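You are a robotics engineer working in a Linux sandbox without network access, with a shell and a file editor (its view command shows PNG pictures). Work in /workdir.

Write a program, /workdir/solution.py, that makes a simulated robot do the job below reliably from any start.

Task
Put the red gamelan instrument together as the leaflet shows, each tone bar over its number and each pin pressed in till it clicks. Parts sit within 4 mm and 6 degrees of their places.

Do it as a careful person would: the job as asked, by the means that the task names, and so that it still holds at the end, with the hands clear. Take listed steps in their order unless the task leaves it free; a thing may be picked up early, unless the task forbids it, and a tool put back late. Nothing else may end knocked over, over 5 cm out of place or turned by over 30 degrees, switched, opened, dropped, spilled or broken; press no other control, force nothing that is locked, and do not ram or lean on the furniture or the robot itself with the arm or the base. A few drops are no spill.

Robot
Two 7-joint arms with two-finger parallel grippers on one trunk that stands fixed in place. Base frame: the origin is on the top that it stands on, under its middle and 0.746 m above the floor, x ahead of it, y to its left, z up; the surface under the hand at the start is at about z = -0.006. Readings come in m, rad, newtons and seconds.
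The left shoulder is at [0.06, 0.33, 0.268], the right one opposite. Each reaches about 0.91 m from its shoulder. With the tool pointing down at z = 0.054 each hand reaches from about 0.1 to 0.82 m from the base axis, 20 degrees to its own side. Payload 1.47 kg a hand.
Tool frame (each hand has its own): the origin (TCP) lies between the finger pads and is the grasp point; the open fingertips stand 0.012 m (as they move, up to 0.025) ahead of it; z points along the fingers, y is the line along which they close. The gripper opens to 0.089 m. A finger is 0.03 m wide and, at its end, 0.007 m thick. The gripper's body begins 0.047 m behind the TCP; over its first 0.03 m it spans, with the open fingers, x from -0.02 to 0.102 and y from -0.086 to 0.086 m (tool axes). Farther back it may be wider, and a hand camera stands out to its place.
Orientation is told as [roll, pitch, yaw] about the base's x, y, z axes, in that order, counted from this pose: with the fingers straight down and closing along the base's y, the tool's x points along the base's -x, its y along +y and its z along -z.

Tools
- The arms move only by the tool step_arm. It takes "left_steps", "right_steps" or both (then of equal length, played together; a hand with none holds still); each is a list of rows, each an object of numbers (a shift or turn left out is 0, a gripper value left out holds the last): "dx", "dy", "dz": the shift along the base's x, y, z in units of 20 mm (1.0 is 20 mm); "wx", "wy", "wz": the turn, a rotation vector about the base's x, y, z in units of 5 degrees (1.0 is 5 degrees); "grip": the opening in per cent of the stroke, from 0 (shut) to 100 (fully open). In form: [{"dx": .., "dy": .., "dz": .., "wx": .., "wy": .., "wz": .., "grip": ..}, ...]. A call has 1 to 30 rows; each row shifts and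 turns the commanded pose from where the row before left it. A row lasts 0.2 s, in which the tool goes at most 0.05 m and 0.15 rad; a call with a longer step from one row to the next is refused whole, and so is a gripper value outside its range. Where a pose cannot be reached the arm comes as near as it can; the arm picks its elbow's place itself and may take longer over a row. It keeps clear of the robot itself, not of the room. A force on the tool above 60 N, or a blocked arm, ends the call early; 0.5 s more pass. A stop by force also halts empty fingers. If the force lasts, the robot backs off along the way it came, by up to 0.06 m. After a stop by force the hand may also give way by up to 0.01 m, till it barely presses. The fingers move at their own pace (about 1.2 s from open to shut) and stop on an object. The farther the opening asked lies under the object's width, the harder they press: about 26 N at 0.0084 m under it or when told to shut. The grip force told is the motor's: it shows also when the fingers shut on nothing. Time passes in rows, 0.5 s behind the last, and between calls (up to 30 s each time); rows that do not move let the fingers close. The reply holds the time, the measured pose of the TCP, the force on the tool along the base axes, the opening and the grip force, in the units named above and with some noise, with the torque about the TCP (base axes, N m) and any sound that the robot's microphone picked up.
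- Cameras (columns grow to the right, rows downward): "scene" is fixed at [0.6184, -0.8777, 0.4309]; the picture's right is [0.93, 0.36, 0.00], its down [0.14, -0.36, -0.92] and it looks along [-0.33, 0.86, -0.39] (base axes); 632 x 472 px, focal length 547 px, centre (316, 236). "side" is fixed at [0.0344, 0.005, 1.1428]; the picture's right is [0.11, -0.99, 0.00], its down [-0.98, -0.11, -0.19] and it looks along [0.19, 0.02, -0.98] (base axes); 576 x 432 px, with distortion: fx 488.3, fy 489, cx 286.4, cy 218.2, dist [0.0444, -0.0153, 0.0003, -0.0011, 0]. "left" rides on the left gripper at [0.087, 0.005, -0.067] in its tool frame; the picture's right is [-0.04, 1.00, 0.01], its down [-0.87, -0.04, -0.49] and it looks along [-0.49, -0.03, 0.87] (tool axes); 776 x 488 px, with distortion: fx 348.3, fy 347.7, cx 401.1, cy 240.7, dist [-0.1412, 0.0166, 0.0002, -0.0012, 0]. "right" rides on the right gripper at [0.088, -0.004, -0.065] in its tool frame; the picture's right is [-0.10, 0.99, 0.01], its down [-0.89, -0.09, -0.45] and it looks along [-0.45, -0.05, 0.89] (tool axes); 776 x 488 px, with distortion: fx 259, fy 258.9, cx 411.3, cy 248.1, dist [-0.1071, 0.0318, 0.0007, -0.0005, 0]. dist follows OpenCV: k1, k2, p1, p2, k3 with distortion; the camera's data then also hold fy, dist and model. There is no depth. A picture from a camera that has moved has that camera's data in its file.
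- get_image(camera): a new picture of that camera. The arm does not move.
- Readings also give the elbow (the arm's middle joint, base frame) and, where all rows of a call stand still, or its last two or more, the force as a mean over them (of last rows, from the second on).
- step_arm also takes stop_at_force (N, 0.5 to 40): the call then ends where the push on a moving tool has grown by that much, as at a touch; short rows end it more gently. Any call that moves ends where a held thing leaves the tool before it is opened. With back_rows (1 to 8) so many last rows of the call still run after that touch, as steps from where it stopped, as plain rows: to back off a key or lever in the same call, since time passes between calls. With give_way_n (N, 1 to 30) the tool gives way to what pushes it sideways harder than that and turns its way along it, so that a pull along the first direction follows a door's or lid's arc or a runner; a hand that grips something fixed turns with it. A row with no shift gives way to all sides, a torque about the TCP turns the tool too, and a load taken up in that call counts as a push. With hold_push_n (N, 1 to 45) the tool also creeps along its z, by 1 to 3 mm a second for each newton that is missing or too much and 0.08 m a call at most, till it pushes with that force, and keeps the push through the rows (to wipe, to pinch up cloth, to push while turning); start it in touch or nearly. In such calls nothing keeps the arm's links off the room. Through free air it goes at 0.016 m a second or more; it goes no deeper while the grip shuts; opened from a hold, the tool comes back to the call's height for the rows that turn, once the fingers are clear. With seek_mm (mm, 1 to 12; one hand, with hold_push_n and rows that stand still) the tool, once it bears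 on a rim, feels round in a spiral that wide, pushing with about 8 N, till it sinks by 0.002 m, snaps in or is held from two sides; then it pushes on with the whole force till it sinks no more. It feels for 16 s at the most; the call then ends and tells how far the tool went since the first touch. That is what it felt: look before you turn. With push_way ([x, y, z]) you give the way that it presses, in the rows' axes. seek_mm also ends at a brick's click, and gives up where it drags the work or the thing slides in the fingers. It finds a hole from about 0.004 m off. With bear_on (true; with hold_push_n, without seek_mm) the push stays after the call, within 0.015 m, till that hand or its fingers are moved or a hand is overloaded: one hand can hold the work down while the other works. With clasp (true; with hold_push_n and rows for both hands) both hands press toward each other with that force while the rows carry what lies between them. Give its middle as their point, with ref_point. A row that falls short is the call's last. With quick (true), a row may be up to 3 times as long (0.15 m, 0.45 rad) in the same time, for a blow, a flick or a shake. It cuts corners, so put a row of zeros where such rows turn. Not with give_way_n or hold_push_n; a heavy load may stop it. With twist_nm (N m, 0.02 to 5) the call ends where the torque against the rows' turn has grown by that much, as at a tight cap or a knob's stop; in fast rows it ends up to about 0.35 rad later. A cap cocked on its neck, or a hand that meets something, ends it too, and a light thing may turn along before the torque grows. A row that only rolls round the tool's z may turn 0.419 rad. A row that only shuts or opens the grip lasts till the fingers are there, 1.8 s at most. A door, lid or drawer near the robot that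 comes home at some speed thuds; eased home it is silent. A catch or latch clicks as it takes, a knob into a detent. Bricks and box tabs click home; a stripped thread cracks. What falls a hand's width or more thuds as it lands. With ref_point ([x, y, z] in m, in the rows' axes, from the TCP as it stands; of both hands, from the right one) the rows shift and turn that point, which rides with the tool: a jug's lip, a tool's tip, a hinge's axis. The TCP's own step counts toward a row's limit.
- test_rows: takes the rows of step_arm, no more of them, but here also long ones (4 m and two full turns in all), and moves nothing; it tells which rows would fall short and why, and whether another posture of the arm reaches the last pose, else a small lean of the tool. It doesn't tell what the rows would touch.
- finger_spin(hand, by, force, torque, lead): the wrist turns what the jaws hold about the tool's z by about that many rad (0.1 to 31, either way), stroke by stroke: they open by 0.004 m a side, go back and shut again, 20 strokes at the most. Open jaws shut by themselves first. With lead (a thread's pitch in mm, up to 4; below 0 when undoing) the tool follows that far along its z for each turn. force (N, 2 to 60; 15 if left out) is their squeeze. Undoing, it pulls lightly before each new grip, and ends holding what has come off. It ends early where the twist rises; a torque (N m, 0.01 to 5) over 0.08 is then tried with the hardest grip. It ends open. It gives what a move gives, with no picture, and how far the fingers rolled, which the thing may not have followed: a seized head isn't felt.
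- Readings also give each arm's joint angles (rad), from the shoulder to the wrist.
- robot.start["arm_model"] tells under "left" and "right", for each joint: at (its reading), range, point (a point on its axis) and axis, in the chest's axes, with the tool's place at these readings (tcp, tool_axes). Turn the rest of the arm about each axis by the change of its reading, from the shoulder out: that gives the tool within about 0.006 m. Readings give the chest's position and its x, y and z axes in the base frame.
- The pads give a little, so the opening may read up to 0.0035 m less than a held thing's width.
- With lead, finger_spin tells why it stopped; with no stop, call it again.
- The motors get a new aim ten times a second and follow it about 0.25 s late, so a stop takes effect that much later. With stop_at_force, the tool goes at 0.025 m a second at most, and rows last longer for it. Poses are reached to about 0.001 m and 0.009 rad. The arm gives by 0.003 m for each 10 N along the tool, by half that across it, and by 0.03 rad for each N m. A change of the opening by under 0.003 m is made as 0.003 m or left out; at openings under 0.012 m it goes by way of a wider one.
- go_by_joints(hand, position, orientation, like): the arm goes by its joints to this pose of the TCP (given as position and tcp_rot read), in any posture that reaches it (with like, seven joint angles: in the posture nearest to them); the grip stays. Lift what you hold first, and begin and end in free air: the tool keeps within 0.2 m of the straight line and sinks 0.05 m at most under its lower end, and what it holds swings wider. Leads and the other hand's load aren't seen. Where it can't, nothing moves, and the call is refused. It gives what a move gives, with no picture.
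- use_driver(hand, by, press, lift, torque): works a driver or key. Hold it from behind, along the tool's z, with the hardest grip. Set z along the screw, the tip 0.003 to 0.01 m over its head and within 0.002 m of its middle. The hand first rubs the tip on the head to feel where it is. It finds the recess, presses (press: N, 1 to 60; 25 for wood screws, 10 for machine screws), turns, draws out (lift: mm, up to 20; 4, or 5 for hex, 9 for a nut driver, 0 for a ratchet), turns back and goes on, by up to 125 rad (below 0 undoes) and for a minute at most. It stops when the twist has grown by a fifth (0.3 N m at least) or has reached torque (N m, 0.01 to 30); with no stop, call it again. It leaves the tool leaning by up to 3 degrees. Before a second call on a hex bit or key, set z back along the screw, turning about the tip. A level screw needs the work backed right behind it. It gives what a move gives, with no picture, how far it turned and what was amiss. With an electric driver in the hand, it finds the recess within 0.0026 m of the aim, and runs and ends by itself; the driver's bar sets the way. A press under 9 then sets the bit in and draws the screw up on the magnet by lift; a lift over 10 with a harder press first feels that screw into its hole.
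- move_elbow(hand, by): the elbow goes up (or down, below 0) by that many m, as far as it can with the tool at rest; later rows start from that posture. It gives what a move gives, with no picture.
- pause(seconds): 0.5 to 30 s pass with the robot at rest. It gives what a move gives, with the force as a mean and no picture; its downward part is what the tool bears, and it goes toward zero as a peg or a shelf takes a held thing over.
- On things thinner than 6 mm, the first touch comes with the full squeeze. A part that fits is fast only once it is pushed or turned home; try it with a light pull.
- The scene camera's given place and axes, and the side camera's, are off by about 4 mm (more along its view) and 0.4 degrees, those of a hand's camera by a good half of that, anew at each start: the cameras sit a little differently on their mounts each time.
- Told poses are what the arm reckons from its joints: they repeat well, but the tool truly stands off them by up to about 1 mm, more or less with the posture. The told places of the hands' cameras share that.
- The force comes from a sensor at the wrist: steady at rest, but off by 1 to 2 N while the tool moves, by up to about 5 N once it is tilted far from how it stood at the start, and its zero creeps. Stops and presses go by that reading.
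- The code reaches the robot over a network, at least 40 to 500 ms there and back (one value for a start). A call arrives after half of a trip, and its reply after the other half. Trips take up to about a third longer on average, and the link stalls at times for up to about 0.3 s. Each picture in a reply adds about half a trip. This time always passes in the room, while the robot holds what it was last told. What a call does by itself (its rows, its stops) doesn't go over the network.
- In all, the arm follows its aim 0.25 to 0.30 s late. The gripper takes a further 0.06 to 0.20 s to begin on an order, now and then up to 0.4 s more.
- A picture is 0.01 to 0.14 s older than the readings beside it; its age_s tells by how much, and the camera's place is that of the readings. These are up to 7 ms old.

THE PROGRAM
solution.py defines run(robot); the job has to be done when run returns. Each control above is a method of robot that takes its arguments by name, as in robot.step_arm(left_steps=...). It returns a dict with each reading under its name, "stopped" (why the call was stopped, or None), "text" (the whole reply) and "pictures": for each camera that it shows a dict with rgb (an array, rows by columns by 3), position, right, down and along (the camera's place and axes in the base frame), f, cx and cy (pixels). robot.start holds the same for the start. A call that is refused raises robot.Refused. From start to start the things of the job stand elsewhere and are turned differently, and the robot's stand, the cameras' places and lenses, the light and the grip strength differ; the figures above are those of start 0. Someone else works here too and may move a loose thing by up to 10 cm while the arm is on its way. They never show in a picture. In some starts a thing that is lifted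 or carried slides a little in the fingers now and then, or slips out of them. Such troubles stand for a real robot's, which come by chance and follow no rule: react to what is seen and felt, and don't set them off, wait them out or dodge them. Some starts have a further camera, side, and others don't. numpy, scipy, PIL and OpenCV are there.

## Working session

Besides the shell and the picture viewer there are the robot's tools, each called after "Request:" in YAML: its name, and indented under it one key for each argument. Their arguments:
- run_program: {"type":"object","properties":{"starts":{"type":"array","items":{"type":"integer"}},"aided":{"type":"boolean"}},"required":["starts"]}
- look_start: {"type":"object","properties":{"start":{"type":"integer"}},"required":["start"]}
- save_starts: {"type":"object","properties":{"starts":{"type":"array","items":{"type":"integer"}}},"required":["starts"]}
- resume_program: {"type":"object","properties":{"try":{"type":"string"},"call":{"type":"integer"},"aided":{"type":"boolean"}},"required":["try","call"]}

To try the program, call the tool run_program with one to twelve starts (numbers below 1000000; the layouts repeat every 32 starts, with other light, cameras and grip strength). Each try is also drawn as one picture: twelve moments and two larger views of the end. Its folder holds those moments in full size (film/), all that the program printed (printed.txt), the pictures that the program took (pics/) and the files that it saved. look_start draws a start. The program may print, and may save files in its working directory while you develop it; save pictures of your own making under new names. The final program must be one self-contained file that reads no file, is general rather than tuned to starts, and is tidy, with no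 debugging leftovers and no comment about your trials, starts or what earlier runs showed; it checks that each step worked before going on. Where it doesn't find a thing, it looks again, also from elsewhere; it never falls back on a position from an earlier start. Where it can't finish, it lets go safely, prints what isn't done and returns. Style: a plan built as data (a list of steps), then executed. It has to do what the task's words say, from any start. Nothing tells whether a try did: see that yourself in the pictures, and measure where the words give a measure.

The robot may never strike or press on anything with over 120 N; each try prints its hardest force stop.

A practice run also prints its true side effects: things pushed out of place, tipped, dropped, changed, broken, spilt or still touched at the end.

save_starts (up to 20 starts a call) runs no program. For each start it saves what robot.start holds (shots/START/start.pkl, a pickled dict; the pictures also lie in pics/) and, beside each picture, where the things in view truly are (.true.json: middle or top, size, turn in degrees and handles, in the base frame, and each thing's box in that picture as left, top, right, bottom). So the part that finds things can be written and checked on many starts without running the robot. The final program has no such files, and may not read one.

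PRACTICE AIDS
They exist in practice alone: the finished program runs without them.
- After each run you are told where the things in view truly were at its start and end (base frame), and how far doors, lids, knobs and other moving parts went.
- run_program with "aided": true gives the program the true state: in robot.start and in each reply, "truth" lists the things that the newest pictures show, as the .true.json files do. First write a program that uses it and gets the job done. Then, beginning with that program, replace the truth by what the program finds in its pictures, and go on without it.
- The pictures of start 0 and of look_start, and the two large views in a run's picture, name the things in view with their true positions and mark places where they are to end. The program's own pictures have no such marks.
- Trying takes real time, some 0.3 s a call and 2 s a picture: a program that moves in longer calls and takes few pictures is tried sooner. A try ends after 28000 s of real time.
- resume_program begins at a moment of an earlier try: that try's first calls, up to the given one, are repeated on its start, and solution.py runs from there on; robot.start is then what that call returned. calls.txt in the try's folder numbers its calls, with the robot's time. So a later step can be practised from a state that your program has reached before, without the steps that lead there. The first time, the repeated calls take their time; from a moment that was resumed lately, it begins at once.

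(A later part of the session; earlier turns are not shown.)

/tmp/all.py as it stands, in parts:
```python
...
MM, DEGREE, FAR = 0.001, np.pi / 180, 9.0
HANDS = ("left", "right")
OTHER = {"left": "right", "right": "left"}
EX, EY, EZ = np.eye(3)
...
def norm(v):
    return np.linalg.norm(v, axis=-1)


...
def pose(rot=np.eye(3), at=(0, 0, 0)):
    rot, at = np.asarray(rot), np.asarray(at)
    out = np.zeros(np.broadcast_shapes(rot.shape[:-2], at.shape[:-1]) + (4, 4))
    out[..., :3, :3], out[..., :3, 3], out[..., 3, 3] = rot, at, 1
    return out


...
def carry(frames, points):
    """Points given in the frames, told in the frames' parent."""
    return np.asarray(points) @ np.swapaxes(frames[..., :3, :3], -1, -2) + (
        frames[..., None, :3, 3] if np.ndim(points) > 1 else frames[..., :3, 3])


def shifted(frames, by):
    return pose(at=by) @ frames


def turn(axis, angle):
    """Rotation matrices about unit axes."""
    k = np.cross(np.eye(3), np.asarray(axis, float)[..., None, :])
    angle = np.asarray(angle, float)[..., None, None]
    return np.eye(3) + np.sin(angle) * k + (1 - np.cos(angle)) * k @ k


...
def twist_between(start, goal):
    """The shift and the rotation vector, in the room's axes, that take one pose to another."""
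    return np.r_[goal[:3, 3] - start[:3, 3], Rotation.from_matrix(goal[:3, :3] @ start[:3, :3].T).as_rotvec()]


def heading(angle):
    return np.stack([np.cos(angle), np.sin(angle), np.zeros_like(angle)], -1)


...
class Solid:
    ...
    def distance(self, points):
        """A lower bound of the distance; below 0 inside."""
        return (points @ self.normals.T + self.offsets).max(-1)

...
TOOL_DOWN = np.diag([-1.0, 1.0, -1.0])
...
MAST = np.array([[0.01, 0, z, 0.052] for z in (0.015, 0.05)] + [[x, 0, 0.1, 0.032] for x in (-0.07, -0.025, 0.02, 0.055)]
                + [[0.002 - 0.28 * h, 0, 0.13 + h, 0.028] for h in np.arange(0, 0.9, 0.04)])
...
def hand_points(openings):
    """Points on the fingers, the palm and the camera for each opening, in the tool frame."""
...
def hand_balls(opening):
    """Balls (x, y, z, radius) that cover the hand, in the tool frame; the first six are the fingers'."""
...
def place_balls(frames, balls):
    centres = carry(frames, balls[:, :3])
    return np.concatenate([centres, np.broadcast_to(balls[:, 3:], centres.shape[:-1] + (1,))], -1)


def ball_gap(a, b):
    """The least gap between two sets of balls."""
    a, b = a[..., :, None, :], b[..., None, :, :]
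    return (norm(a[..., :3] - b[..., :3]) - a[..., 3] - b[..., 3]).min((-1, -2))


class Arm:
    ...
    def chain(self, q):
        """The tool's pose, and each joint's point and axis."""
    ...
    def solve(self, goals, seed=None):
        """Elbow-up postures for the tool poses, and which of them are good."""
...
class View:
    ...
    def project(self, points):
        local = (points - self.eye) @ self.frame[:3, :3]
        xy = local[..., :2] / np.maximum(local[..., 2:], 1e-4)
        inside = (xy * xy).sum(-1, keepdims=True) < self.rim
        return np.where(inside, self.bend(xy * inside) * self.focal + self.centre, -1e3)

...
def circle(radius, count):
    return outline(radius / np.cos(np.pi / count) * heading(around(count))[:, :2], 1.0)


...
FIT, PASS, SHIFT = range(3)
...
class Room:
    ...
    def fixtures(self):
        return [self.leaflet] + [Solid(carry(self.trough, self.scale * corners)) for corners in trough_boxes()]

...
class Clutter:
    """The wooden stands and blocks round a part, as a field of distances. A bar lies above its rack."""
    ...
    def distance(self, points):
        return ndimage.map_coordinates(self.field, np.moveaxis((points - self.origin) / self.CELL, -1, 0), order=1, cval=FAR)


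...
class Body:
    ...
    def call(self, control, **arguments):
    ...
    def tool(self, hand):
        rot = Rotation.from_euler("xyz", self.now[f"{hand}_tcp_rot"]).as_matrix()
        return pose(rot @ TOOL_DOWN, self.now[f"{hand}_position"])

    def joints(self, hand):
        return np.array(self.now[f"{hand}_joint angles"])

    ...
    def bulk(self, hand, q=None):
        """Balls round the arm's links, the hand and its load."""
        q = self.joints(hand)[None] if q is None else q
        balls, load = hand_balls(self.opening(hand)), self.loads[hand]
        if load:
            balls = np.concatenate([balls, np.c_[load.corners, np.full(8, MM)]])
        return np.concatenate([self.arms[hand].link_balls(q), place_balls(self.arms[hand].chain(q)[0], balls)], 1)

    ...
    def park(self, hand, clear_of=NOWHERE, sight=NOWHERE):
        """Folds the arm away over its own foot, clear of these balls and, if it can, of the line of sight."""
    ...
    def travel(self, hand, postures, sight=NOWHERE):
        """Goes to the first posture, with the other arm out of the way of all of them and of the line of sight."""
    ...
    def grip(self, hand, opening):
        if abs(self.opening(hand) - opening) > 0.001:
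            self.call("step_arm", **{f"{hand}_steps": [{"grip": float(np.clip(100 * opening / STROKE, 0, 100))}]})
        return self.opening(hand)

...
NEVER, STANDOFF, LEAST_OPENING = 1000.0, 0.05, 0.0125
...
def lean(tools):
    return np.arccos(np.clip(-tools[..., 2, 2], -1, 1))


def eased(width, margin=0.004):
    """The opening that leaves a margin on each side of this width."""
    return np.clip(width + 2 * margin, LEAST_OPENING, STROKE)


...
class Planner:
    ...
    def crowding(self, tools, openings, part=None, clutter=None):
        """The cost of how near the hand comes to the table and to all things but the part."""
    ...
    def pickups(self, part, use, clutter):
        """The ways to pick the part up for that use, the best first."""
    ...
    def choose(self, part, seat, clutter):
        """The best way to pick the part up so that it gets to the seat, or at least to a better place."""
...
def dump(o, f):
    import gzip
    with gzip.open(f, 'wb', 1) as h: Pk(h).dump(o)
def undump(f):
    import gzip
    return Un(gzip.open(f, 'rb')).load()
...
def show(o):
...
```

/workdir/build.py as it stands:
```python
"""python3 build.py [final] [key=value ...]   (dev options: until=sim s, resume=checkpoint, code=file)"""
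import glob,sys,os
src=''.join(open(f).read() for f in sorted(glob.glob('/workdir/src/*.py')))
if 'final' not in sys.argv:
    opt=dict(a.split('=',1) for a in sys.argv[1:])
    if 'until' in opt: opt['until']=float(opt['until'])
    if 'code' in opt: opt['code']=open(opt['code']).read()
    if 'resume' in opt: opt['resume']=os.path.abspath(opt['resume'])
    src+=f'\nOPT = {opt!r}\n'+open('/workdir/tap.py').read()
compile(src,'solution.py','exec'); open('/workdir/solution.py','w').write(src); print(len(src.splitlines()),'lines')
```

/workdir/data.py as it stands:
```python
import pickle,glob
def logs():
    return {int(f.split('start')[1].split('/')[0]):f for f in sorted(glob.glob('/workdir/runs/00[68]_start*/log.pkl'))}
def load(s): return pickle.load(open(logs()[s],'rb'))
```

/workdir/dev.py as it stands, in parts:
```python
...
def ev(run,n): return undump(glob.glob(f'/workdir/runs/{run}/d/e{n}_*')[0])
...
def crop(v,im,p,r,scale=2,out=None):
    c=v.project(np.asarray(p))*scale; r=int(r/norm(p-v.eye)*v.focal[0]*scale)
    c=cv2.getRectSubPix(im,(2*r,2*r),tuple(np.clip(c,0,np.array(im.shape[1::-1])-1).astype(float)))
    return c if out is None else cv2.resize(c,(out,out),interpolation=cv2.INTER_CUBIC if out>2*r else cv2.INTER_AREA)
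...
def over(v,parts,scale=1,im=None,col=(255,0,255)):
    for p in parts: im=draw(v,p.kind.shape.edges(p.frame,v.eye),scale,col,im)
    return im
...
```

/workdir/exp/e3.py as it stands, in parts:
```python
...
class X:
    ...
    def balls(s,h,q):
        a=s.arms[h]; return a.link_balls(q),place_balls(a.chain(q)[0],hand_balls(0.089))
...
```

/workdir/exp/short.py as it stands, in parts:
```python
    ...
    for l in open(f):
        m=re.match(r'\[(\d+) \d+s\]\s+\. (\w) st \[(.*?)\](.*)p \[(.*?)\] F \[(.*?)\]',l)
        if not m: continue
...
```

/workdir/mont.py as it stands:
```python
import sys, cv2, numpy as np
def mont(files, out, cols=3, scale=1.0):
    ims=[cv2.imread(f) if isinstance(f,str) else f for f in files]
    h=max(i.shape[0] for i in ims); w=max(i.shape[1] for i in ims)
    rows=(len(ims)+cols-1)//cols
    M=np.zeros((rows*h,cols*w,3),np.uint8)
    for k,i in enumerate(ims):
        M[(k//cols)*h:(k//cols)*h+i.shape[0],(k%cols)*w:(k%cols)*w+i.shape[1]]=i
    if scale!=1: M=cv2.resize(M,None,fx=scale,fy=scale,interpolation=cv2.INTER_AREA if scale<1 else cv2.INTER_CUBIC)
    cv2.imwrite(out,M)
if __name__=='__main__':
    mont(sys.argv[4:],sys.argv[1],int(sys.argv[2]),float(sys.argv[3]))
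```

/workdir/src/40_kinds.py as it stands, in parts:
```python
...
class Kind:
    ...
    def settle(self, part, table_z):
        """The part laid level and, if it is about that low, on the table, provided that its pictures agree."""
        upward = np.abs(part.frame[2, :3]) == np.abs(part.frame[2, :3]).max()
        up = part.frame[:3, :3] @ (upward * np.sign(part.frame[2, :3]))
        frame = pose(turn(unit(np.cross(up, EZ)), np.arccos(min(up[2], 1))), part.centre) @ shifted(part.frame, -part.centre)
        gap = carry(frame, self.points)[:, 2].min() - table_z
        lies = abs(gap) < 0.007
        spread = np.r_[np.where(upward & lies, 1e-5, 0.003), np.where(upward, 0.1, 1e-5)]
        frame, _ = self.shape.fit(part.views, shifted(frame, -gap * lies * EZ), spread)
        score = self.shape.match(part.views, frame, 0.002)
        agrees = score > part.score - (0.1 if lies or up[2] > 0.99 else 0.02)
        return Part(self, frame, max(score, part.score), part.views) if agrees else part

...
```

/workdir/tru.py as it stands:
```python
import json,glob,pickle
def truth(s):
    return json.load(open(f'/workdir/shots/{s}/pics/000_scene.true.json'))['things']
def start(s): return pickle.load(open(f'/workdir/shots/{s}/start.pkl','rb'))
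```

View /workdir/v/a.png

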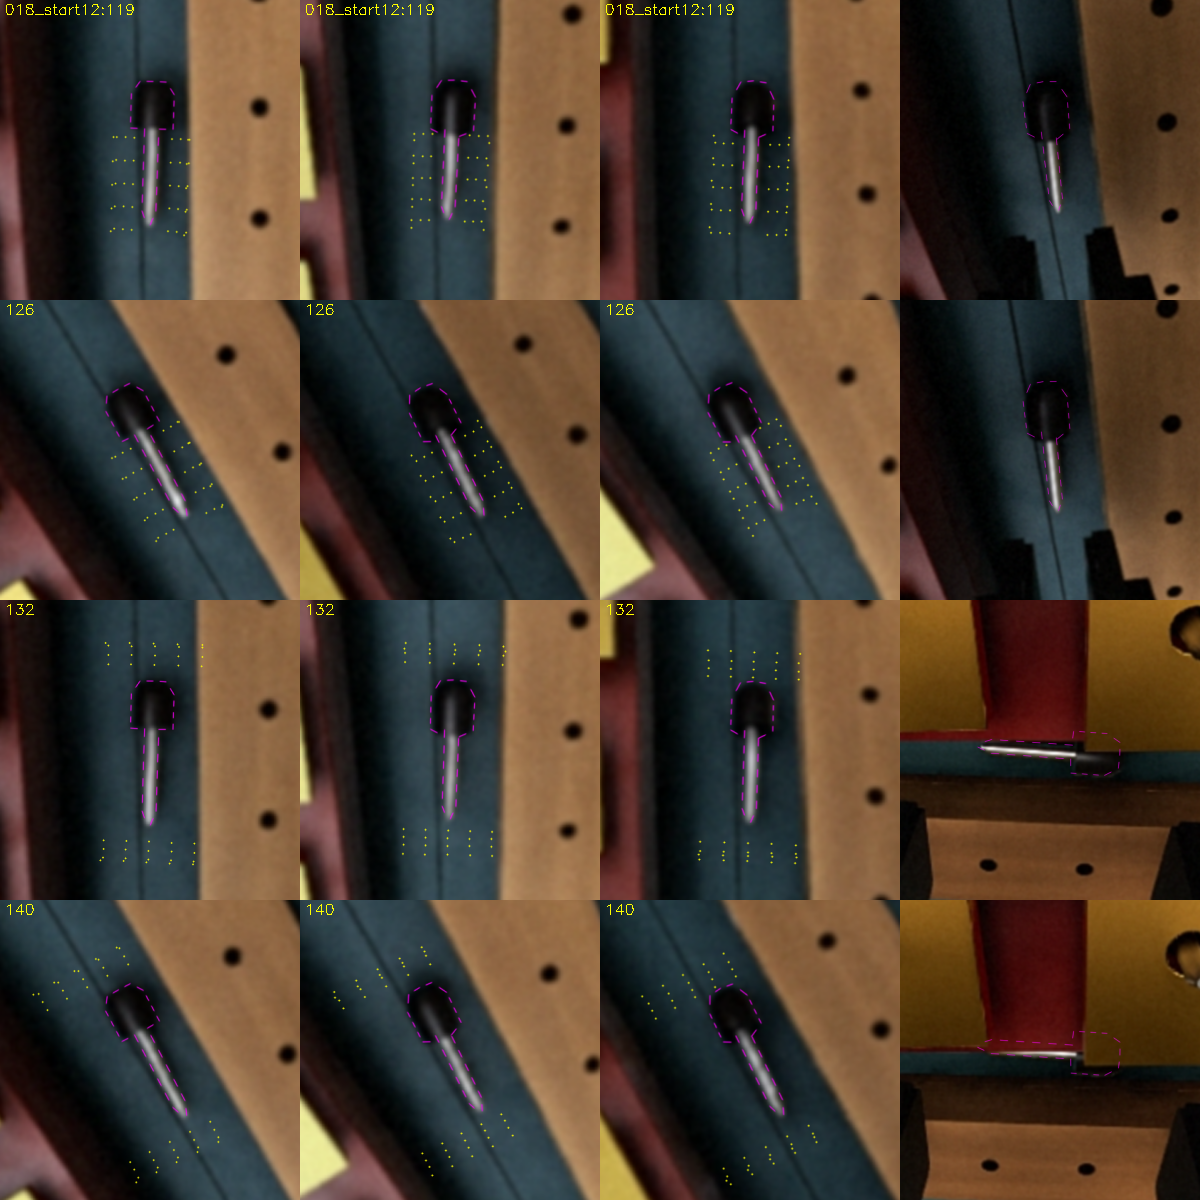

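```bash
cd /workdir && cat exp/plan_all.py; cat > exp/why.py <<'E'
# why.py run:e(choose) ... : re-plan with current code; map of clutter with planned fingers
from dev import *
ims=[]
def breakdown(job,part,way,cl):
    T=(part.frame@way.grasp['tool'])[None]; P=carry(T,hand_points(np.array([way.opening])))[0]; room=job.room
    d=lambda parts:min([KDTree(o.points).query(P)[0].min()-MM for o in parts if o is not part]+[1])
    return f"seated {d(room.seated)*1e3:.1f} fix {min(s.distance(P).min() for s in room.fixtures)*1e3:.1f} foot {min(s.distance(P).min() for a in job.body.arms.values() for s in a.foot)*1e3:.1f} loose {d(job.stock.loose)*1e3:.1f} clut {cl.distance(P).min()*1e3:.1f} floor {(P[:,2].min()-room.table_z)*1e3:.1f} lean {np.degrees(lean(T))[0]:.0f}"
for a in sys.argv[1:]:
    r,e=a.split(':') if ':' in a else (r,a); c=ev(r,e); job=c['job']; part,seat,cl=c['args'][:3]; room=job.room
    if not os.environ.get('MISS'): job.planner.misses=[]; job.planner.rests=[]
    cl=Clutter(room,part,part.views,job.stock.overviews); t=time.time(); way=job.planner.choose(part,seat,cl); print(a,show(part),'->',show(way),f'{time.time()-t:.1f}s')
    for use in (FIT,PASS,SHIFT):
        for w in job.planner.pickups(part,use,cl)[:1]: print('    ',show(w),breakdown(job,part,w,cl))
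    H=(cl.field<0).sum(2)*2.5; im=cv2.applyColorMap(np.clip(H*4,0,255).astype(np.uint8),cv2.COLORMAP_VIRIDIS); im=cv2.resize(im,None,fx=8,fy=8,interpolation=0)
    px=lambda P:(((P-cl.origin)[:,1::-1]/cl.CELL+.5)*8).astype(int)
    for p in px(part.points): cv2.circle(im,tuple(p),1,(255,0,255),-1)
    for o in job.stock.loose:
        if o is not part:
            for p in px(o.points): cv2.circle(im,tuple(p),1,(255,255,255) if o.score>o.kind.sure else (120,120,120),-1)
    for s in room.fixtures[1:5]+sum((x.foot for x in job.body.arms.values()),[]): cv2.polylines(im,[cv2.convexHull(px(s.corners))],True,(0,0,255),2)
    if way.hand:
        P=carry(part.frame@way.grasp['tool'],hand_points(np.array([way.opening]))[0]); P=P[P[:,2]<P[:,2].min()+0.015]
        for p in px(P): cv2.circle(im,tuple(p),2,(0,160,255),-1)
    for v in part.views[:2]:
        x=over(v,[part],4)
        if way.hand:
            for p in (v.project(P)+.5)*4: cv2.circle(x,tuple(p.astype(int)),1,(0,255,255),-1)
        x=crop(v,x,part.centre,0.075,4,330); cv2.putText(x,a,(4,14),0,0.5,(0,255,255)); ims.append(x)
    ims.append(cv2.resize(im[::-1,::-1][144:-144,144:-144],(330,330),interpolation=cv2.INTER_AREA))
mont(ims,'v/a.png',3)
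E
./py exp/why.py 018_start12:118 018_start24:94; ./lg 018_start24 483 489 130
```

```text
# plans picks on all layouts from the true poses
from dev import *
import tru
exec(open('/workdir/exp/mock.py').read().split('for n in range(32)')[0])
tot={}
for n in ([int(a) for a in sys.argv[1:]] or range(32)):
    m=Mock(n); job=Job(m); room=job.room; T=tru.truth(n); t=T[0]; t0=time.time()
    room.scale=sc=t['size'][0]/.49; room.table_z=t['foot_top_z'][0]; room.trough=pose(turn(EZ,t['yaw']*DEGREE),[*t['centre'][:2],room.table_z+.0555*sc])@pose(at=.025*sc*EY)
    room.table=pose(at=room.trough[:3,3]+[.015,0,-.055]); room.space=Solid(carry(room.table, box((-1.1,.42), (-0.95,.73), (-1, 2)))); room.leaflet=Solid(carry(room.trough,np.concatenate([box((-.12,.12),(.26,.4),[-.06]),box((-.12,.12),[.41],[.21])])))
    plan=build_plan(sc); P=[]
    for i,t in enumerate(T[1:16]):
        st=plan[[0,1,2,3,4,5,6,14,15,16,7,13,10,9,11][i]]; R=turn(EZ,t['yaw']*DEGREE); mid=np.zeros(3)
        if i in(7,8): R=R if t['tilt']>45 else R@UPRIGHT; mid=np.array([-11,25,0])*MM*sc
        if i==9: R=R@turn(EZ,-np.pi/2)
        P.append((Part(st.kind,pose(R,t['centre']-R@mid)),st))
    job.stock.loose=[p for p,_ in P]; s=''
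    for p,st in P:
        w=job.planner.choose(p,room.place(st.seat),None)
        s+=' NONE' if not w.hand else f" {w.hand[0]}{'FPS'[w.grasp['use']]}{w.cost:.0f}"+('/%d'%np.degrees(lean(p.frame@w.grasp['tool'])+.001) if lean(p.frame@w.grasp['tool'])>.05 else '')
        if not w.hand and os.environ.get('WHY'):
            b=job.body; g=p.kind.grasps; g=g[lean(p.frame@g['tool'])<0.8]; tools=p.frame@g['tool']; c=job.planner.crowding(tools,eased(g['width']),p); tools=tools[c<NEVER]
            print(' ',n,show(p),len(g),len(tools))
            for h in HANDS:
                if not len(tools): break
                o=[]; alls=True
                for T_ in (b.hover(backed(tools,STANDOFF)),backed(tools,STANDOFF),tools):
                    q,ok=b.arms[h].solve(T_); gp=b.gap(h,q,len(o)>0); o.append(f'{ok.sum()} {(ok&(gp>.004)).sum()} {1e3*np.max(gp[ok],initial=-1):.0f}'); alls=alls&ok&(gp>.004)
                print('    ',h,o,alls.sum())
        if isinstance(p.kind,Bar): job.stock.loose.remove(p); room.fitted[st.task]=st
    print(n,s,f'({time.time()-t0:.0f}s)',flush=True)
018_start12:118 <pin [395.959 162.649   6.267] 0.93> -> Way(10.9 right use 2 c 1.6 w 47 o 53) 4.3s
     Way(12.5 left use 1 c 0.5 w 5 o 12) seated 1.6 fix 1.7 foot 195.8 loose 11.6 clut -5.6 floor 2.5 lean 0
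     Way(5.4 right use 2 c 1.6 w 47 o 53) seated 7.5 fix 3.7 foot 134.9 loose 1.1 clut 5.9 floor 2.3 lean 0
018_start24:94 <pin [157.913 309.796   3.014] 0.94> -> Way(10.6 left use 2 c 1.7 w 14 o 20) 2.0s
     Way(5.1 left use 2 c 1.7 w 14 o 20) seated 3.2 fix 1.8 foot 2.1 loose 97.7 clut 9.2 floor 0.8 lean 44
[483 949s] l st [0. 0. 13.4] p [213.8 240.9 171.9] F [-0.1 1.3 0.8] w 0.0
[484 951s] l go p [185.8 312.8 171.5] F [0.8 1. 0.7] w 0.0
[485 952s] l st [0 0 0] p [185.7 312.6 172.1] F [0.8 1.1 0.5] w 20.1
[486 958s] l st [-0.4 0.4 -107.3] sf=6.0 p [185.3 312.6 64.3] F [0.6 1.2 0.4] w 20.1
[488 960s] l st [-33.9 7.7 -35.5] sf=4.0 p [175.7 314.8 53.8] F [0.7 1.4 0.7] w 20.1
[489 962s] l st [34. -7.3 36. ] sf=20 p [209.2 307.8 89.3] F [0.6 1.2 0.3] w 20.1
[489 962s] !! pick_up e95 the fingers did not get hold of the pin
[489 962s] !! carry_out e92 the fingers did not get hold of the pin
```

View /workdir/v/a.png

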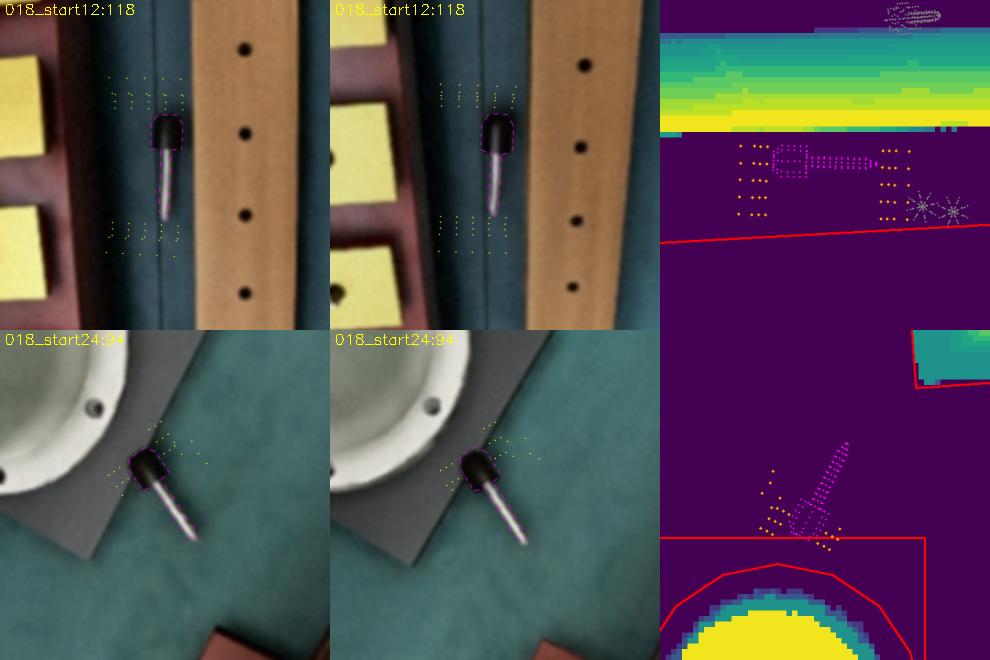

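```bash
cd /workdir && grep -A22 '^488 ' runs/018_start24/texts.txt | cut -c1-400 | head -30; cat > /tmp/a.py <<'E'
from dev import *
c=ev('018_start24',94); job=c['job']; part,seat,cl=c['args'][:3]; b=job.body
print(b.arms['left'].range.T)
g=part.kind.grasps; g=g[lean(part.frame@g['tool'])<1.1]; tools=part.frame@g['tool']; cc=job.planner.crowding(tools,eased(g['width'],.003),part,cl); print(len(g),(cc<NEVER).sum(),(cc<5).sum()); tools=tools[cc<NEVER]; cc=cc[cc<NEVER]
for h in HANDS:
    q,ok=b.arms[h].solve(tools); balls=b.bulk(h,q); bl=np.concatenate([balls[:,:13],balls[:,19:27]],1)
    G=np.array([ball_gap(bl[:,12:],b.arms['left'].column),ball_gap(bl[:,12:],bl[:,:5]),ball_gap(bl,MAST),ball_gap(bl,b.arms[OTHER[h]].berth),(balls[:,:13,2]-balls[:,:13,3]).min(1)-job.room.ceiling]).T
    print(h,ok.sum())
    for k in np.argsort(-G.min(1)+9*~ok)[:8]: print(ok[k],(G[k]*1e3).round(),cc[k].round(1),tools[k,:3,2].round(2),tools[k,:3,0].round(2),q[k].round(2))
E
./py /tmp/a.py
```

```text
[[-3.054 -2.025 -3.054 -0.052 -3.054 -1.658 -3.054]
 [ 3.054  2.059  3.054  3.159  3.054  3.107  3.054]]
3936 37 36
left 3
True [ 16.  63. 246. 438.  25.] 2.7 [-0.68  0.15 -0.72] [-0.59  0.48  0.65] [ 0.17 -0.07  0.    2.91 -0.03  1.07  2.77]
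True [ 15.  63. 246. 438.  24.] 1.7 [-0.68  0.15 -0.72] [-0.59  0.48  0.65] [ 0.17 -0.07  0.    2.91 -0.03  1.06  2.77]
True [ -7.  68. 206. 365.  25.] 4.6 [-0.51  0.47 -0.72] [-0.74  0.2   0.65] [ 0.55 -0.1   0.    2.94 -0.15  1.06 -2.85]
False [ 74. 101. 231. 415.  85.] 0.3 [-0.18  0.09 -0.98] [ 0.87 -0.45 -0.21] [ 0.31 -0.73  0.    3.13 -0.05  0.82 -0.13]
False [ 73.  96. 231. 416.  85.] 0.3 [-0.18  0.09 -0.98] [ 0.87 -0.45 -0.21] [ 0.31 -0.8   0.    3.13 -0.04  0.87 -0.14]
False [ 70.  88. 231. 419.  85.] 0.2 [-0.18  0.09 -0.98] [ 0.87 -0.45 -0.21] [ 0.31 -0.89  0.    3.13 -0.04  0.93 -0.15]
False [ 66.  80. 234. 422.  85.] 0.3 [-0.18  0.09 -0.98] [ 0.87 -0.45 -0.21] [ 0.3  -0.99  0.    3.13 -0.04  1.01 -0.15]
False [ 36.  43. 244. 432.  85.] 4.9 [-0.23  0.12 -0.97] [ 0.86 -0.44 -0.26] [ 0.3  -1.3   0.    3.13 -0.05  1.31 -0.18]
right 37
True [ 15. 389. 143.   2.  24.] 1.7 [-0.68  0.15 -0.72] [-0.59  0.48  0.65] [ 1.2   1.02  0.    1.19  0.82  1.22 -1.78]
True [ 16. 389. 143.   2.  25.] 2.7 [-0.68  0.15 -0.72] [-0.59  0.48  0.65] [ 1.2   1.02  0.    1.19  0.81  1.22 -1.78]
True [ 29. 379. 131.  -1.  81.] 0.3 [-0.18  0.09 -0.98] [ 0.87 -0.45 -0.21] [1.32 0.79 0.   1.51 0.28 0.81 1.6 ]
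True [ 24. 379. 129.  -5.  81.] 0.3 [-0.18  0.09 -0.98] [ 0.87 -0.45 -0.21] [1.32 0.79 0.   1.51 0.28 0.81 1.61]
True [  1. 378. 147.  -7.  26.] 2.1 [-0.6   0.31 -0.74] [-0.66  0.34  0.67] [ 1.23  0.85  0.    1.5   0.96  0.94 -2.09]
True [ -3. 378. 145.  -9.  26.] 3.7 [-0.6   0.31 -0.74] [-0.66  0.34  0.67] [ 1.24  0.86  0.    1.5   0.96  0.94 -2.09]
True [ -2. 378. 146.  -9.  27.] 1.6 [-0.6   0.31 -0.74] [-0.66  0.34  0.67] [ 1.23  0.85  0.    1.5   0.96  0.94 -2.09]
True [ -1. 378. 146. -10.  28.] 1.1 [-0.6   0.31 -0.74] [-0.66  0.34  0.67] [ 1.23  0.85  0.    1.5   0.96  0.94 -2.09]
```

```bash
cd /workdir && ./evl 018_start0 630 2300 | grep 'choose\|!! [^c]\|>> set\|>> hand\|>> ins' | cut -c1-110 | head -50; ./evl 018_start0 60 125 | cut -c1-120 | head -24
```

```text
[638 1272s] choose e125 <pin [419 46 13] 0.79> -> Way(19 left use 2 c 1.7 w 15 o 27)
[638 1272s] choose e126 <pin [416 50 2.5] 0.74> -> Way(14 right use 2 c 1.6 w 53 o 59)
[650 1303s] >> set_down e128 right
[934 1737s] choose e161 <pin [410 136 57] 0.53> -> Way(1.4 left use 0 c 0.0 w 15 o 27)
[934 1737s] choose e162 <pin [408 174 63] 0.47> -> Way(1.0 left use 0 c 0.0 w 16 o 28)
[938 1748s] !! pick_up e163 the pin is no longer where it was
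[1021 1871s] choose e173 <pin [111 73 17 ] 0.55> -> Way(2.1 right use 1 c 0.1 w 5 o 17)
[1029 1891s] >> hand_over e175 right
[1030 1891s] !! hand_over e175 go_by_joints was refused: it found no way there; nothing moved
[1031 1893s] >> set_down e176 right
[1220 2204s] choose e199 <pin [751 280 24] 0.48> -> Way(1000 None )
[1421 2536s] choose e226 <pin [140 -100 18 ] 0.49> -> Way(2.2 right use 1 c 0.1 w 5 o 17)
[1429 2556s] >> hand_over e228 right
[1436 2574s] >> insert e229 left press in the pin of b 6
[1737 3060s] choose e257 <pin [411 53 33] 0.44> -> Way(15 left use 0 c 0.5 w 15 o 21)
[1737 3060s] choose e258 <pin [400 67 22] 0.38> -> Way(1000 None )
[1742 3074s] !! pick_up e259 the pin is no longer where it was
[1951 3424s] choose e284 <pin [747 248 19 ] 0.48> -> Way(1000 None )
[2108 3677s] choose e303 <pin [405 174 58] 0.54> -> Way(1.6 left use 0 c 0.0 w 15 o 27)
[2116 3695s] !! pick_up e304 the fingers did not get hold of the pin
[63 139s] follow_trough -> [0.3 0.4 0.4 0. 0. -0. ]
[63 139s] seen_near -> [-0.2 0.2 -0.1 0. 0. 0.1]
[63 139s] sits e11 lay b 1 over its number -> True
[63 139s] >> carry_out e12 lay b 2 over its number
[69 146s] take_stock e13 b 2 0.07 -> <b 2 [152 413 16] 0.94>
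[69 146s] choose e14 <b 2 [152 413 16] 0.94> -> Way(6.5 left use 0 c 4.0 w 40 o 52)
[78 169s] >> insert e16 left lay b 2 over its number
[85 182s] . HELD b 2 [5.5 -0. 4.1] tilt 45
[85 182s] !! measure_load e17 the b 2 has turned in the fingers
[85 182s] !! insert e16 the b 2 has turned in the fingers
[85 182s] !! carry_out e12 the b 2 has turned in the fingers
[86 185s] >> set_down e18 left
[95 206s] >> carry_out e19 lay b 2 over its number
[102 214s] follow_trough -> [-0.8 0.5 -0.2 0. 0. 0.2]
[102 214s] seen_near -> None
[102 214s] sits e20 lay b 2 over its number -> False
[109 228s] take_stock e21 b 2 0.07 -> <b 2 [135 -98 -1.2] 0.95>
[109 228s] choose e22 <b 2 [135 -98 -1.2] 0.95> -> Way(0.9 right use 0 c 0.0 w 40 o 52)
[117 252s] !! pick_up e23 the b 2 slipped
[117 252s] !! carry_out e19 the b 2 slipped
[118 253s] >> carry_out e24 lay b 2 over its number
[125 264s] follow_trough -> [0.2 0.1 -0.1 0. 0. -0. ]
[125 264s] seen_near -> None
[125 264s] sits e25 lay b 2 over its number -> False
```

View /workdir/runs/018_start0/film.png

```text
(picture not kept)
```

```bash
cd /workdir && cat > exp/c_self.py <<'E'
b=job.body; out=[]
def goq(h,q):
    t=b.arms[h].chain(q[None])[0][0]
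    try:
        b.call("go_by_joints", hand=h, position=t[:3, 3].tolist(), like=q.tolist(), orientation=Rotation.from_matrix(t[:3, :3] @ TOOL_DOWN).as_euler("xyz").tolist()); return round(float(np.abs(b.joints(h)-q).max()),2)
    except Setback as e: return 'R'
def row(tw): return dict(zip(("dx", "dy", "dz", "wx", "wy", "wz"), (tw / np.repeat([0.02, 5 * DEGREE], 3)).tolist()))
b.loads=dict.fromkeys(HANDS)
for h in HANDS: b.park(h); b.grip(h,0.015)
for h,centre,azs in (('left',b.arms['left'].shoulder,(0,-0.8,0.8)),('right',b.arms['left'].shoulder,(0,-0.8)),('right',np.array([0.01,0,0]),(0,-0.8,0.8))):
    b.park(OTHER[h])
    q,_=b.arms[h].solve(pose(TOOL_DOWN,[(0.33,0.25 if h=='left' else 0.0,0.25)])); q[0,6]=0; b.travel(h,q)
    for az in azs:
        for ln in (0,20,40,60):
            for roll in range(0,360,45):
                R=turn(EZ,az)@turn(EY,ln*DEGREE)@TOOL_DOWN@turn(EZ,roll*DEGREE); T=pose(R,centre*[1,1,0]+0.27*heading(az)+0.025*EZ)
                tw=twist_between(b.tool(h),T); rows=[row(tw*[0,0,0,1,1,1]),row(tw*[1,1,1,0,0,0])]+[row(np.r_[-0.0075*heading(az),0,0,0])]*28
                r=robot.robot.test_rows(**{h+'_steps':rows}); out.append(dict(h=h,centre=centre,az=az,ln=ln,roll=roll,T=T,r={k:v for k,v in r.items() if k not in('pictures','truth')},other=b.joints(OTHER[h])))
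pickle.dump(out,open('self.pkl','wb'))
for run_,e,goal in (('018_start12',101,[0.930, -0.072, 0.0, 2.572, 0.185, -0.015, -0.816]),('018_start0',175,[0.729, -0.099, 0.0, 2.469, 1.772, 0.601, 0.605]),('018_start24',E24,[0.739, 0.019, 0.0, 2.390, 1.550, 0.598, 0.828])):
    o=undump(f'/workdir/runs/{run_}/d/e{e}_hand_over.gz')['job'].body; goal=np.array(goal); q0=o.joints('right')
    try:
        b.park('right'); b.travel('left',o.joints('left')[None]); b.travel('right',q0[None])
        print(run_,q0.round(2).tolist(),'direct',goq('right',goal),'steps',[goq('right',q0+(goal-q0)*s) for s in (.25,.5,.75,1)])
    except Setback as x: print(run_,x)
E
E24=$(grep -m1 '!! hand_over' runs/018_start24/log.txt | sed 's/.*hand_over e\([0-9]*\).*/\1/'); sed -i "s/E24/$E24/" exp/c_self.py; python3 build.py resume=runs/018_start12/d/e5_carry_out.gz code=exp/c_self.py; ./lg 018_start24 368 378 130
```

```text
1952 lines
[368 734s] r st [0 0 0] p [511.5 208.2 172.1] F [0.3 0. 0.3] w 16.7
[369 739s] r st [0.5 -0.4 -100.5] sf=6.0 p [512.1 207.7 71. ] F [0.2 0.3 0.6] w 16.7
[371 742s] r st [-0.1 0.1 -49.4] sf=4.0 p [511.9 208. 22. ] F [0.2 0.2 0.2] w 16.7
[372 744s] r st [0 0 0] p [511.9 208. 21.9] F [0.2 0.1 0.1] w 4.4
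[373 746s] r st [0. 0. 30.] sf=40 p [512.1 208.4 52.6] F [0.2 0.4 0.3] w 4.4
[374 748s] r st [0. 0. 119.3] p [511.4 207.3 171.5] F [0. 0. -0.2] w 4.4
[374 748s] >> hand_over e78 right
[375 748s] REFUSED go_by_joints {'hand': 'right', 'position': [0.38422701803465414, 0.06888840457328115, 0.17249767846143793], 'li
[375 748s] !! hand_over e78 go_by_joints was refused: it found no way there; nothing moved
[375 748s] !! carry_out e73 go_by_joints was refused: it found no way there; nothing moved
[376 749s] r st [0 0 0] p [511.6 207.4 171.5] F [0.3 0. -0.1] w 4.4
[376 749s] >> set_down e79 right
[377 754s] r go p [159.6 50. 171.3] F [0.1 0.3 0.2] w 4.4
[378 760s] r st [0.4 0. -139.3] sf=6.0 p [160.2 49.8 31.8] F [0.3 0.3 -0.1] w 4.4
```

Request:
run_program:
  starts: [12]
  aided: true

```text
start 12: the program ran to its end; ended at 108 s after 297 calls; force stops 0; side effects: none; picture: runs/019_start12/film.png
truly, at the start (base frame, m): saron trough middle [0.269, 0.181, 0.035], turned -87.0 degrees; tone bar middle [0.199, 0.564, 0.022], turned -21.0 degrees; tone bar middle [0.148, 0.586, 0.022], turned 154.0 degrees; tone bar middle [0.278, -0.207, 0.024], turned 178.0 degrees; tone bar middle [0.296, 0.562, 0.022], turned -6.0 degrees; tone bar middle [0.365, -0.202, 0.024], turned -3.0 degrees; tone bar middle [0.397, 0.562, 0.022], turned -33.0 degrees; tone bar middle [0.225, -0.209, 0.024], turned -5.0 degrees; end scroll middle [0.573, 0.498, 0.018], turned -35.0 degrees; end scroll middle [0.567, -0.118, 0.018], turned 114.0 degrees; wooden mallet middle [0.119, -0.115, 0.011], turned -75.0 degrees; bar pin middle [0.485, 0.362, 0.006], turned 32.0 degrees; bar pin middle [0.494, 0.145, 0.006], turned 65.0 degrees; bar pin middle [0.397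, 0.05, 0.006], turned 93.0 degrees; bar pin middle [0.396, 0.163, 0.006], turned -92.0 degrees; bar pin middle [0.348, 0.472, 0.006], turned -6.0 degrees
truly, at the end (base frame, m): saron trough middle [0.269, 0.181, 0.035], turned -87.0 degrees; tone bar middle [0.199, 0.564, 0.022], turned -21.0 degrees; tone bar middle [0.148, 0.586, 0.022], turned 154.0 degrees; tone bar middle [0.278, -0.207, 0.024], turned 178.0 degrees; tone bar middle [0.296, 0.562, 0.022], turned -6.0 degrees; tone bar middle [0.365, -0.202, 0.024], turned -3.0 degrees; tone bar middle [0.397, 0.562, 0.022], turned -33.0 degrees; tone bar middle [0.225, -0.209, 0.024], turned -5.0 degrees; end scroll middle [0.573, 0.498, 0.018], turned -35.0 degrees; end scroll middle [0.567, -0.118, 0.018], turned 114.0 degrees; wooden mallet middle [0.119, -0.115, 0.011], turned -75.0 degrees; bar pin middle [0.485, 0.362, 0.006], turned 32.0 degrees; bar pin middle [0.494, 0.145, 0.006], turned 65.0 degrees; bar pin middle [0.397, 0.05, 0.006], turned 93.0 degrees; bar pin middle [0.396, 0.163, 0.006], turned -92.0 degrees; bar pin middle [0.348, 0.472, 0.006], turned -6.0 degrees
018_start12 [1.42, -0.08, 0.08, 2.29, 0.0, 0.92, 1.05] direct 0.06 steps [0.06, 0.01, 0.08, 0.03]
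018_start0 [1.18, -0.02, 0.04, 2.15, 0.44, 1.28, -2.24] direct 0.04 steps [0.15, 0.12, 0.08, 0.04]
018_start24 [0.86, 1.02, 0.04, 0.66, -0.04, 1.46, -1.83] direct 0.02 steps [0.06, 0.03, 0.03, 0.03]
real 282 cpu 6 sim 108 calls 82 MB 809
```

```bash
cd /workdir && cat > /tmp/a.py <<'E'
from dev import *
O=pickle.load(open('runs/019_start12/self.pkl','rb'))
for k in (0,20,100,170): print({a:(str(b)[:600]) for a,b in O[k]['r'].items() if a in('text',)}, list(O[k]['r'])[:8])
E
./py /tmp/a.py
```

```text
{'text': "left hand would fall short: row 13, 14, 15, 16, 17, 18, 19, 20, 21, 22, 23, 24, 25, 26, 27, 28, 29, 30 (row 13: the arm would meet the robot's body; short by 0.008 m and 0.0 rad; no clear posture reaches the last pose from here)"} ['stopped', 'text', 'left hand would fall short']
{'text': "left hand would fall short: row 26, 27, 28, 29, 30 (row 26: the arm would meet the robot's body; short by 0.007 m and 0.0 rad; no clear posture reaches the last pose from here)"} ['stopped', 'text', 'left hand would fall short']
{'text': 'right hand would fall short: row 17, 19, 20, 21, 22, 23, 24, 25, 26, 27, 28, 29, 30 (row 17: the arm would meet the other arm; short by 0.008 m and 0.0 rad; no clear posture reaches the last pose from here)'} ['stopped', 'text', 'right hand would fall short']
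{'text': "right hand would fall short: row 30 (row 30: the arm would meet the robot's body; short by 0.006 m and 0.0 rad; no clear posture reaches the last pose from here)"} ['stopped', 'text', 'right hand would fall short']
```

```bash
cd /workdir && cat > /tmp/a.py <<'E'
from dev import *
import re
O=pickle.load(open('runs/019_start12/self.pkl','rb')); job=ev('018_start12',5)['job']; b=job.body
for h in HANDS: b.now[h+'_gripper_width']=0.015
s=''
for o in O:
    m=re.search(r'\(row (\d+): (.*?); short by ([\d.]+) m and ([\d.]+)',o['r']['text']); h=o['h']
    if o['roll']==0: s+=f"\n{h[0]} {o['centre'][1]:.1f} az{o['az']:4.1f} ln{o['ln']:2d}:"
    if not m: s+='    ok     '; continue
    k=int(m.group(1)); why=m.group(2); r=0.27-(k-2)*0.0075+min(float(m.group(3)),0.0075)
    T=shifted(o['T'],(r-0.27)*heading(o['az'])); P=carry(T,hand_points(np.array([.015]))[0]); hb=place_balls(T,hand_balls(.015))
    obs=b.arms['left'].column if o['centre'][1]>.1 else MAST
    tag='B' if 'body' in why else 'O' if 'other' in why else 'J' if 'joint' in why else 'S' if 'itself' in why else '?'
    if tag=='?': print(why)
    s+=f" {tag}{r*1e3:3.0f}({ball_gap(hb[6:],obs)*1e3:3.0f},{ball_gap(hb[:6],obs)*1e3:3.0f})" if k>2 else f'  {tag} start    '
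print(s)
E
./py /tmp/a.py | sort | uniq -c | cut -c6-
```

```text
 1 
 1 l 0.3 az 0.0 ln 0: B195( 21,118) B195( 64, 89) J180( 63, 57) B180( 70, 75) B180( 55,103) B180( 70, 75) B180( 63, 57) B180( 51, 74)
 1 l 0.3 az 0.0 ln20: B143(  3, 64) B120( 27, 33) B127( 37, 25) B105( 27, 18) B 97( 11, 19) B105( 27, 18) B126( 36, 24) B113( 22, 26)
 1 l 0.3 az 0.0 ln40: B105(  6, 24) B105( 45, 17) B105( 42, 13) B105( 51, 17) B 97( 48, 16) B105( 51, 17) B105( 42, 14) B105( 45, 17)
 1 l 0.3 az 0.0 ln60: B102( 46, 18) B113( 74, 23) B111( 71, 19) B113( 79, 23) B102( 79, 18) B113( 79, 23) B111( 71, 19) B113( 74, 23)
 1 l 0.3 az 0.8 ln 0: B187( 13,110) J195( 64, 89) B188( 71, 65) B180( 70, 75) B180( 55,102) B180( 70, 75) B180( 63, 57) B180( 51, 75)
 1 l 0.3 az 0.8 ln20: B143(  3, 64) B109( 19, 23) J120( 30, 18) B 97( 20, 11) B 96( 10, 18) B104( 26, 17) B120( 30, 18) B105( 16, 19)
 1 l 0.3 az 0.8 ln40: B104(  5, 22) B 98( 38, 10) B 98( 35,  6) B 98( 44, 10) B 90( 42,  9) B 98( 44, 10) B 98( 35,  6) B 98( 38, 10)
 1 l 0.3 az 0.8 ln60: B 96( 40, 13) B105( 67, 16) B105( 64, 13) B105( 71, 16) B 96( 73, 13) B105( 71, 16) B105( 64, 13) B105( 67, 16)
 1 l 0.3 az-0.8 ln 0: B210( 35,132) B194( 63, 88) J180( 63, 57) J180( 70, 75) B180( 55,103) B180( 70, 75) B180( 63, 57) B180( 51, 74)
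 1 l 0.3 az-0.8 ln20: B180( 40,101) B105( 16, 19) B133( 43, 31) B104( 26, 17) J 90(  4, 12) B 97( 20, 11) J120( 30, 18) B109( 19, 23)
 1 l 0.3 az-0.8 ln40: B 98( -1, 16) B 98( 38, 10) B 98( 35,  6) B 98( 44, 10) B 90( 42,  9) B 98( 44, 10) B 98( 35,  6) B 98( 38, 10)
 1 l 0.3 az-0.8 ln60: B 97( 41, 14) B105( 67, 16) B105( 64, 13) B105( 71, 16) B 97( 74, 14) B105( 71, 16) B105( 64, 13) B105( 67, 16)
 1 r 0.0 az 0.0 ln 0: B120(-39, 39) B 73(-54,-18) B 83(-56,-27) B 68(-46,-22) B 64(-34, -6) B 68(-46,-22) B 83(-56,-27) B 72(-54,-18)
 1 r 0.0 az 0.0 ln20: B 73(-32, -2) B 65(-40,-18) B 66(-45,-41) B 65(-30,-18)    ok      B 65(-30,-18) B 66(-45,-41) B 66(-39,-17)
 1 r 0.0 az 0.0 ln40:    ok      B 68(-13,-18) B 68(-17,-31) B 68( -5,-18)    ok      B 68( -5,-18) B 68(-17,-31) B 68(-13,-18)
 1 r 0.0 az 0.0 ln60: B 68( 10,-13) B 75( 19,-10) B 68(  8,-19) B 75( 25,-10) B 68( 33,-13) B 75( 25,-10) B 68(  8,-19) B 75( 19,-10)
 1 r 0.0 az 0.8 ln 0: B127(-29, 47) B 73(-42,-28) B 87(-21,-24) B 75(-28,-16) B 67(-28, -7) B 73(-40,-28) B 87(-28,-24) B 75(-18,-15)
 1 r 0.0 az 0.8 ln20: B 75(-31,  1) B 68(-23,-25) B 68(-15,-24) B 68( -5,-16)    ok      B 68(-19,-25) B 68(-22,-24) B 68(-14,-16)
 1 r 0.0 az 0.8 ln40: B 64(  2,-14) B 68(  2,-18) B 73( 11,-16) B 72( 26,-14) B 64( 18,-14) B 68(  6,-18) B 73(  6,-16) B 72(  6,-14)
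 1 r 0.0 az 0.8 ln60:  ? start      ? start      ? start      ? start      ? start      ? start      ? start      ? start    
 1 r 0.0 az-0.8 ln 0: B127(-29, 47) B 75(-18,-15) B 87(-28,-24) B 73(-40,-28) B 67(-28, -7) B 75(-28,-16) B 87(-21,-24) B 73(-42,-28)
 1 r 0.0 az-0.8 ln20: B 75(-31,  1) B 68(-14,-16) B 68(-22,-24) B 67(-20,-25)    ok      B 68( -5,-16) B 68(-15,-24) B 67(-24,-25)
 1 r 0.0 az-0.8 ln40: B 64(  2,-14) B 72(  6,-14) B 73(  6,-16) B 72( 10,-14) B 64( 18,-14) B 72( 26,-14) B 74( 11,-15) B 72(  5,-14)
 1 r 0.0 az-0.8 ln60: B 75( 32, -7) B 79( 39, -6) B 74( 31,-13) B 79( 40, -6) B 74( 49, -7) B 79( 52, -6) B 74( 34,-13) B 79( 36, -6)
 1 r 0.3 az 0.0 ln 0: O188( 13,110) O158( 32, 53) O165( 49, 42) O165( 56, 60) O165( 40, 88) O165( 56, 60) O180( 63, 57) O180( 51, 75)
 1 r 0.3 az 0.0 ln20:  ? start      ? start      ? start      ? start      ? start      ? start      ? start      ? start    
 1 r 0.3 az 0.0 ln40:  ? start      ? start      ? start      ? start      ? start      ? start      ? start      ? start    
 1 r 0.3 az 0.0 ln60:  ? start      ? start      ? start      ? start      ? start      ? start      ? start      ? start    
 1 r 0.3 az-0.8 ln 0: O177(  2, 99) O178( 49, 72) O178( 61, 55) O179( 69, 73) O179( 54,101) O178( 68, 72) O178( 61, 55) O177( 48, 71)
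 1 r 0.3 az-0.8 ln20: B140(  0, 62) B105( 16, 19) B120( 30, 18) B104( 26, 17) O 96( 10, 18) O 97( 20, 11) J218(127,115) B109( 19, 23)
 1 r 0.3 az-0.8 ln40: B 98( -1, 16) B 98( 38, 10) B 98( 35,  6) B 98( 44, 10) B 90( 42,  9) B 98( 44, 10) J149( 86, 57) B 98( 38, 10)
 1 r 0.3 az-0.8 ln60: B 97( 41, 14) B105( 67, 16) B105( 64, 13) B105( 71, 16) B 97( 74, 14) B105( 71, 16) J105( 65, 13) B105( 67, 16)
32 the arm is stretched
```

```bash
cd /workdir && cat > /tmp/a.py <<'E'
from dev import *
import re
O=pickle.load(open('runs/019_start12/self.pkl','rb')); job=ev('018_start12',5)['job']; b=job.body
im=np.zeros((800,800,3),np.uint8)
def plot(P,c,col):
    for r,z in zip(norm((P-c)[:,:2]),P[:,2]): cv2.circle(im,(int(r*4000),int(760-z*4000)),1,col,-1)
for o in O:
    m=re.search(r'\(row (\d+): (.*?); short by ([\d.]+) m and ([\d.]+)',o['r']['text']); h=o['h']
    if not m or 'body' not in m.group(2) or o['centre'][1]<.1: continue
    k=int(m.group(1)); r=0.27-(k-2)*0.0075+min(float(m.group(3)),0.0075)
    T=shifted(o['T'],(r-0.27)*heading(o['az'])); plot(carry(T,hand_points(np.array([.015]))[0]),o['centre'],(0,255,0) if o['az'] else (255,255,255))
for e,n in ((95,488),(117,563)):
    c=ev('018_start24',e); part,way,_=c['args']; T=part.frame@way.grasp['tool']
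    l=[l for l in open('runs/018_start24/log.txt') if l.startswith(f'[{n} ')][0]; print(l); T[:3,3]=np.array(re.search(r'p \[(.*?)\]',l).group(1).split(),float)/1e3
    plot(carry(T,hand_points(np.array([way.opening]))[0]),c['job'].body.arms['left'].shoulder,(0,0,255)); print(c['job'].body.arms['left'].shoulder,b.arms['left'].shoulder)
for x in range(0,200,20): im[::4,x*4]=120; im[760-x*4,::4]=120; cv2.putText(im,str(x),(x*4,790),0,.4,(0,255,255)); cv2.putText(im,str(x),(0,760-x*4),0,.4,(0,255,255))
cv2.imwrite('v/a.png',im)
E
./py /tmp/a.py
```

```text
[488 960s]    . l st [-33.9   7.7 -35.5] stop_at_f=4.0 p [175.7 314.8  53.8] F [0.7 1.4 0.7] w 20.1

[0.06  0.33  0.268] [0.06  0.33  0.268]
[563 1100s]    . l st [-33.9   7.3 -36.8] stop_at_f=4.0 p [175.7 315.2  54.3] F [0.3 1.2 0.9] w 25.8

[0.06  0.33  0.268] [0.06  0.33  0.268]
```

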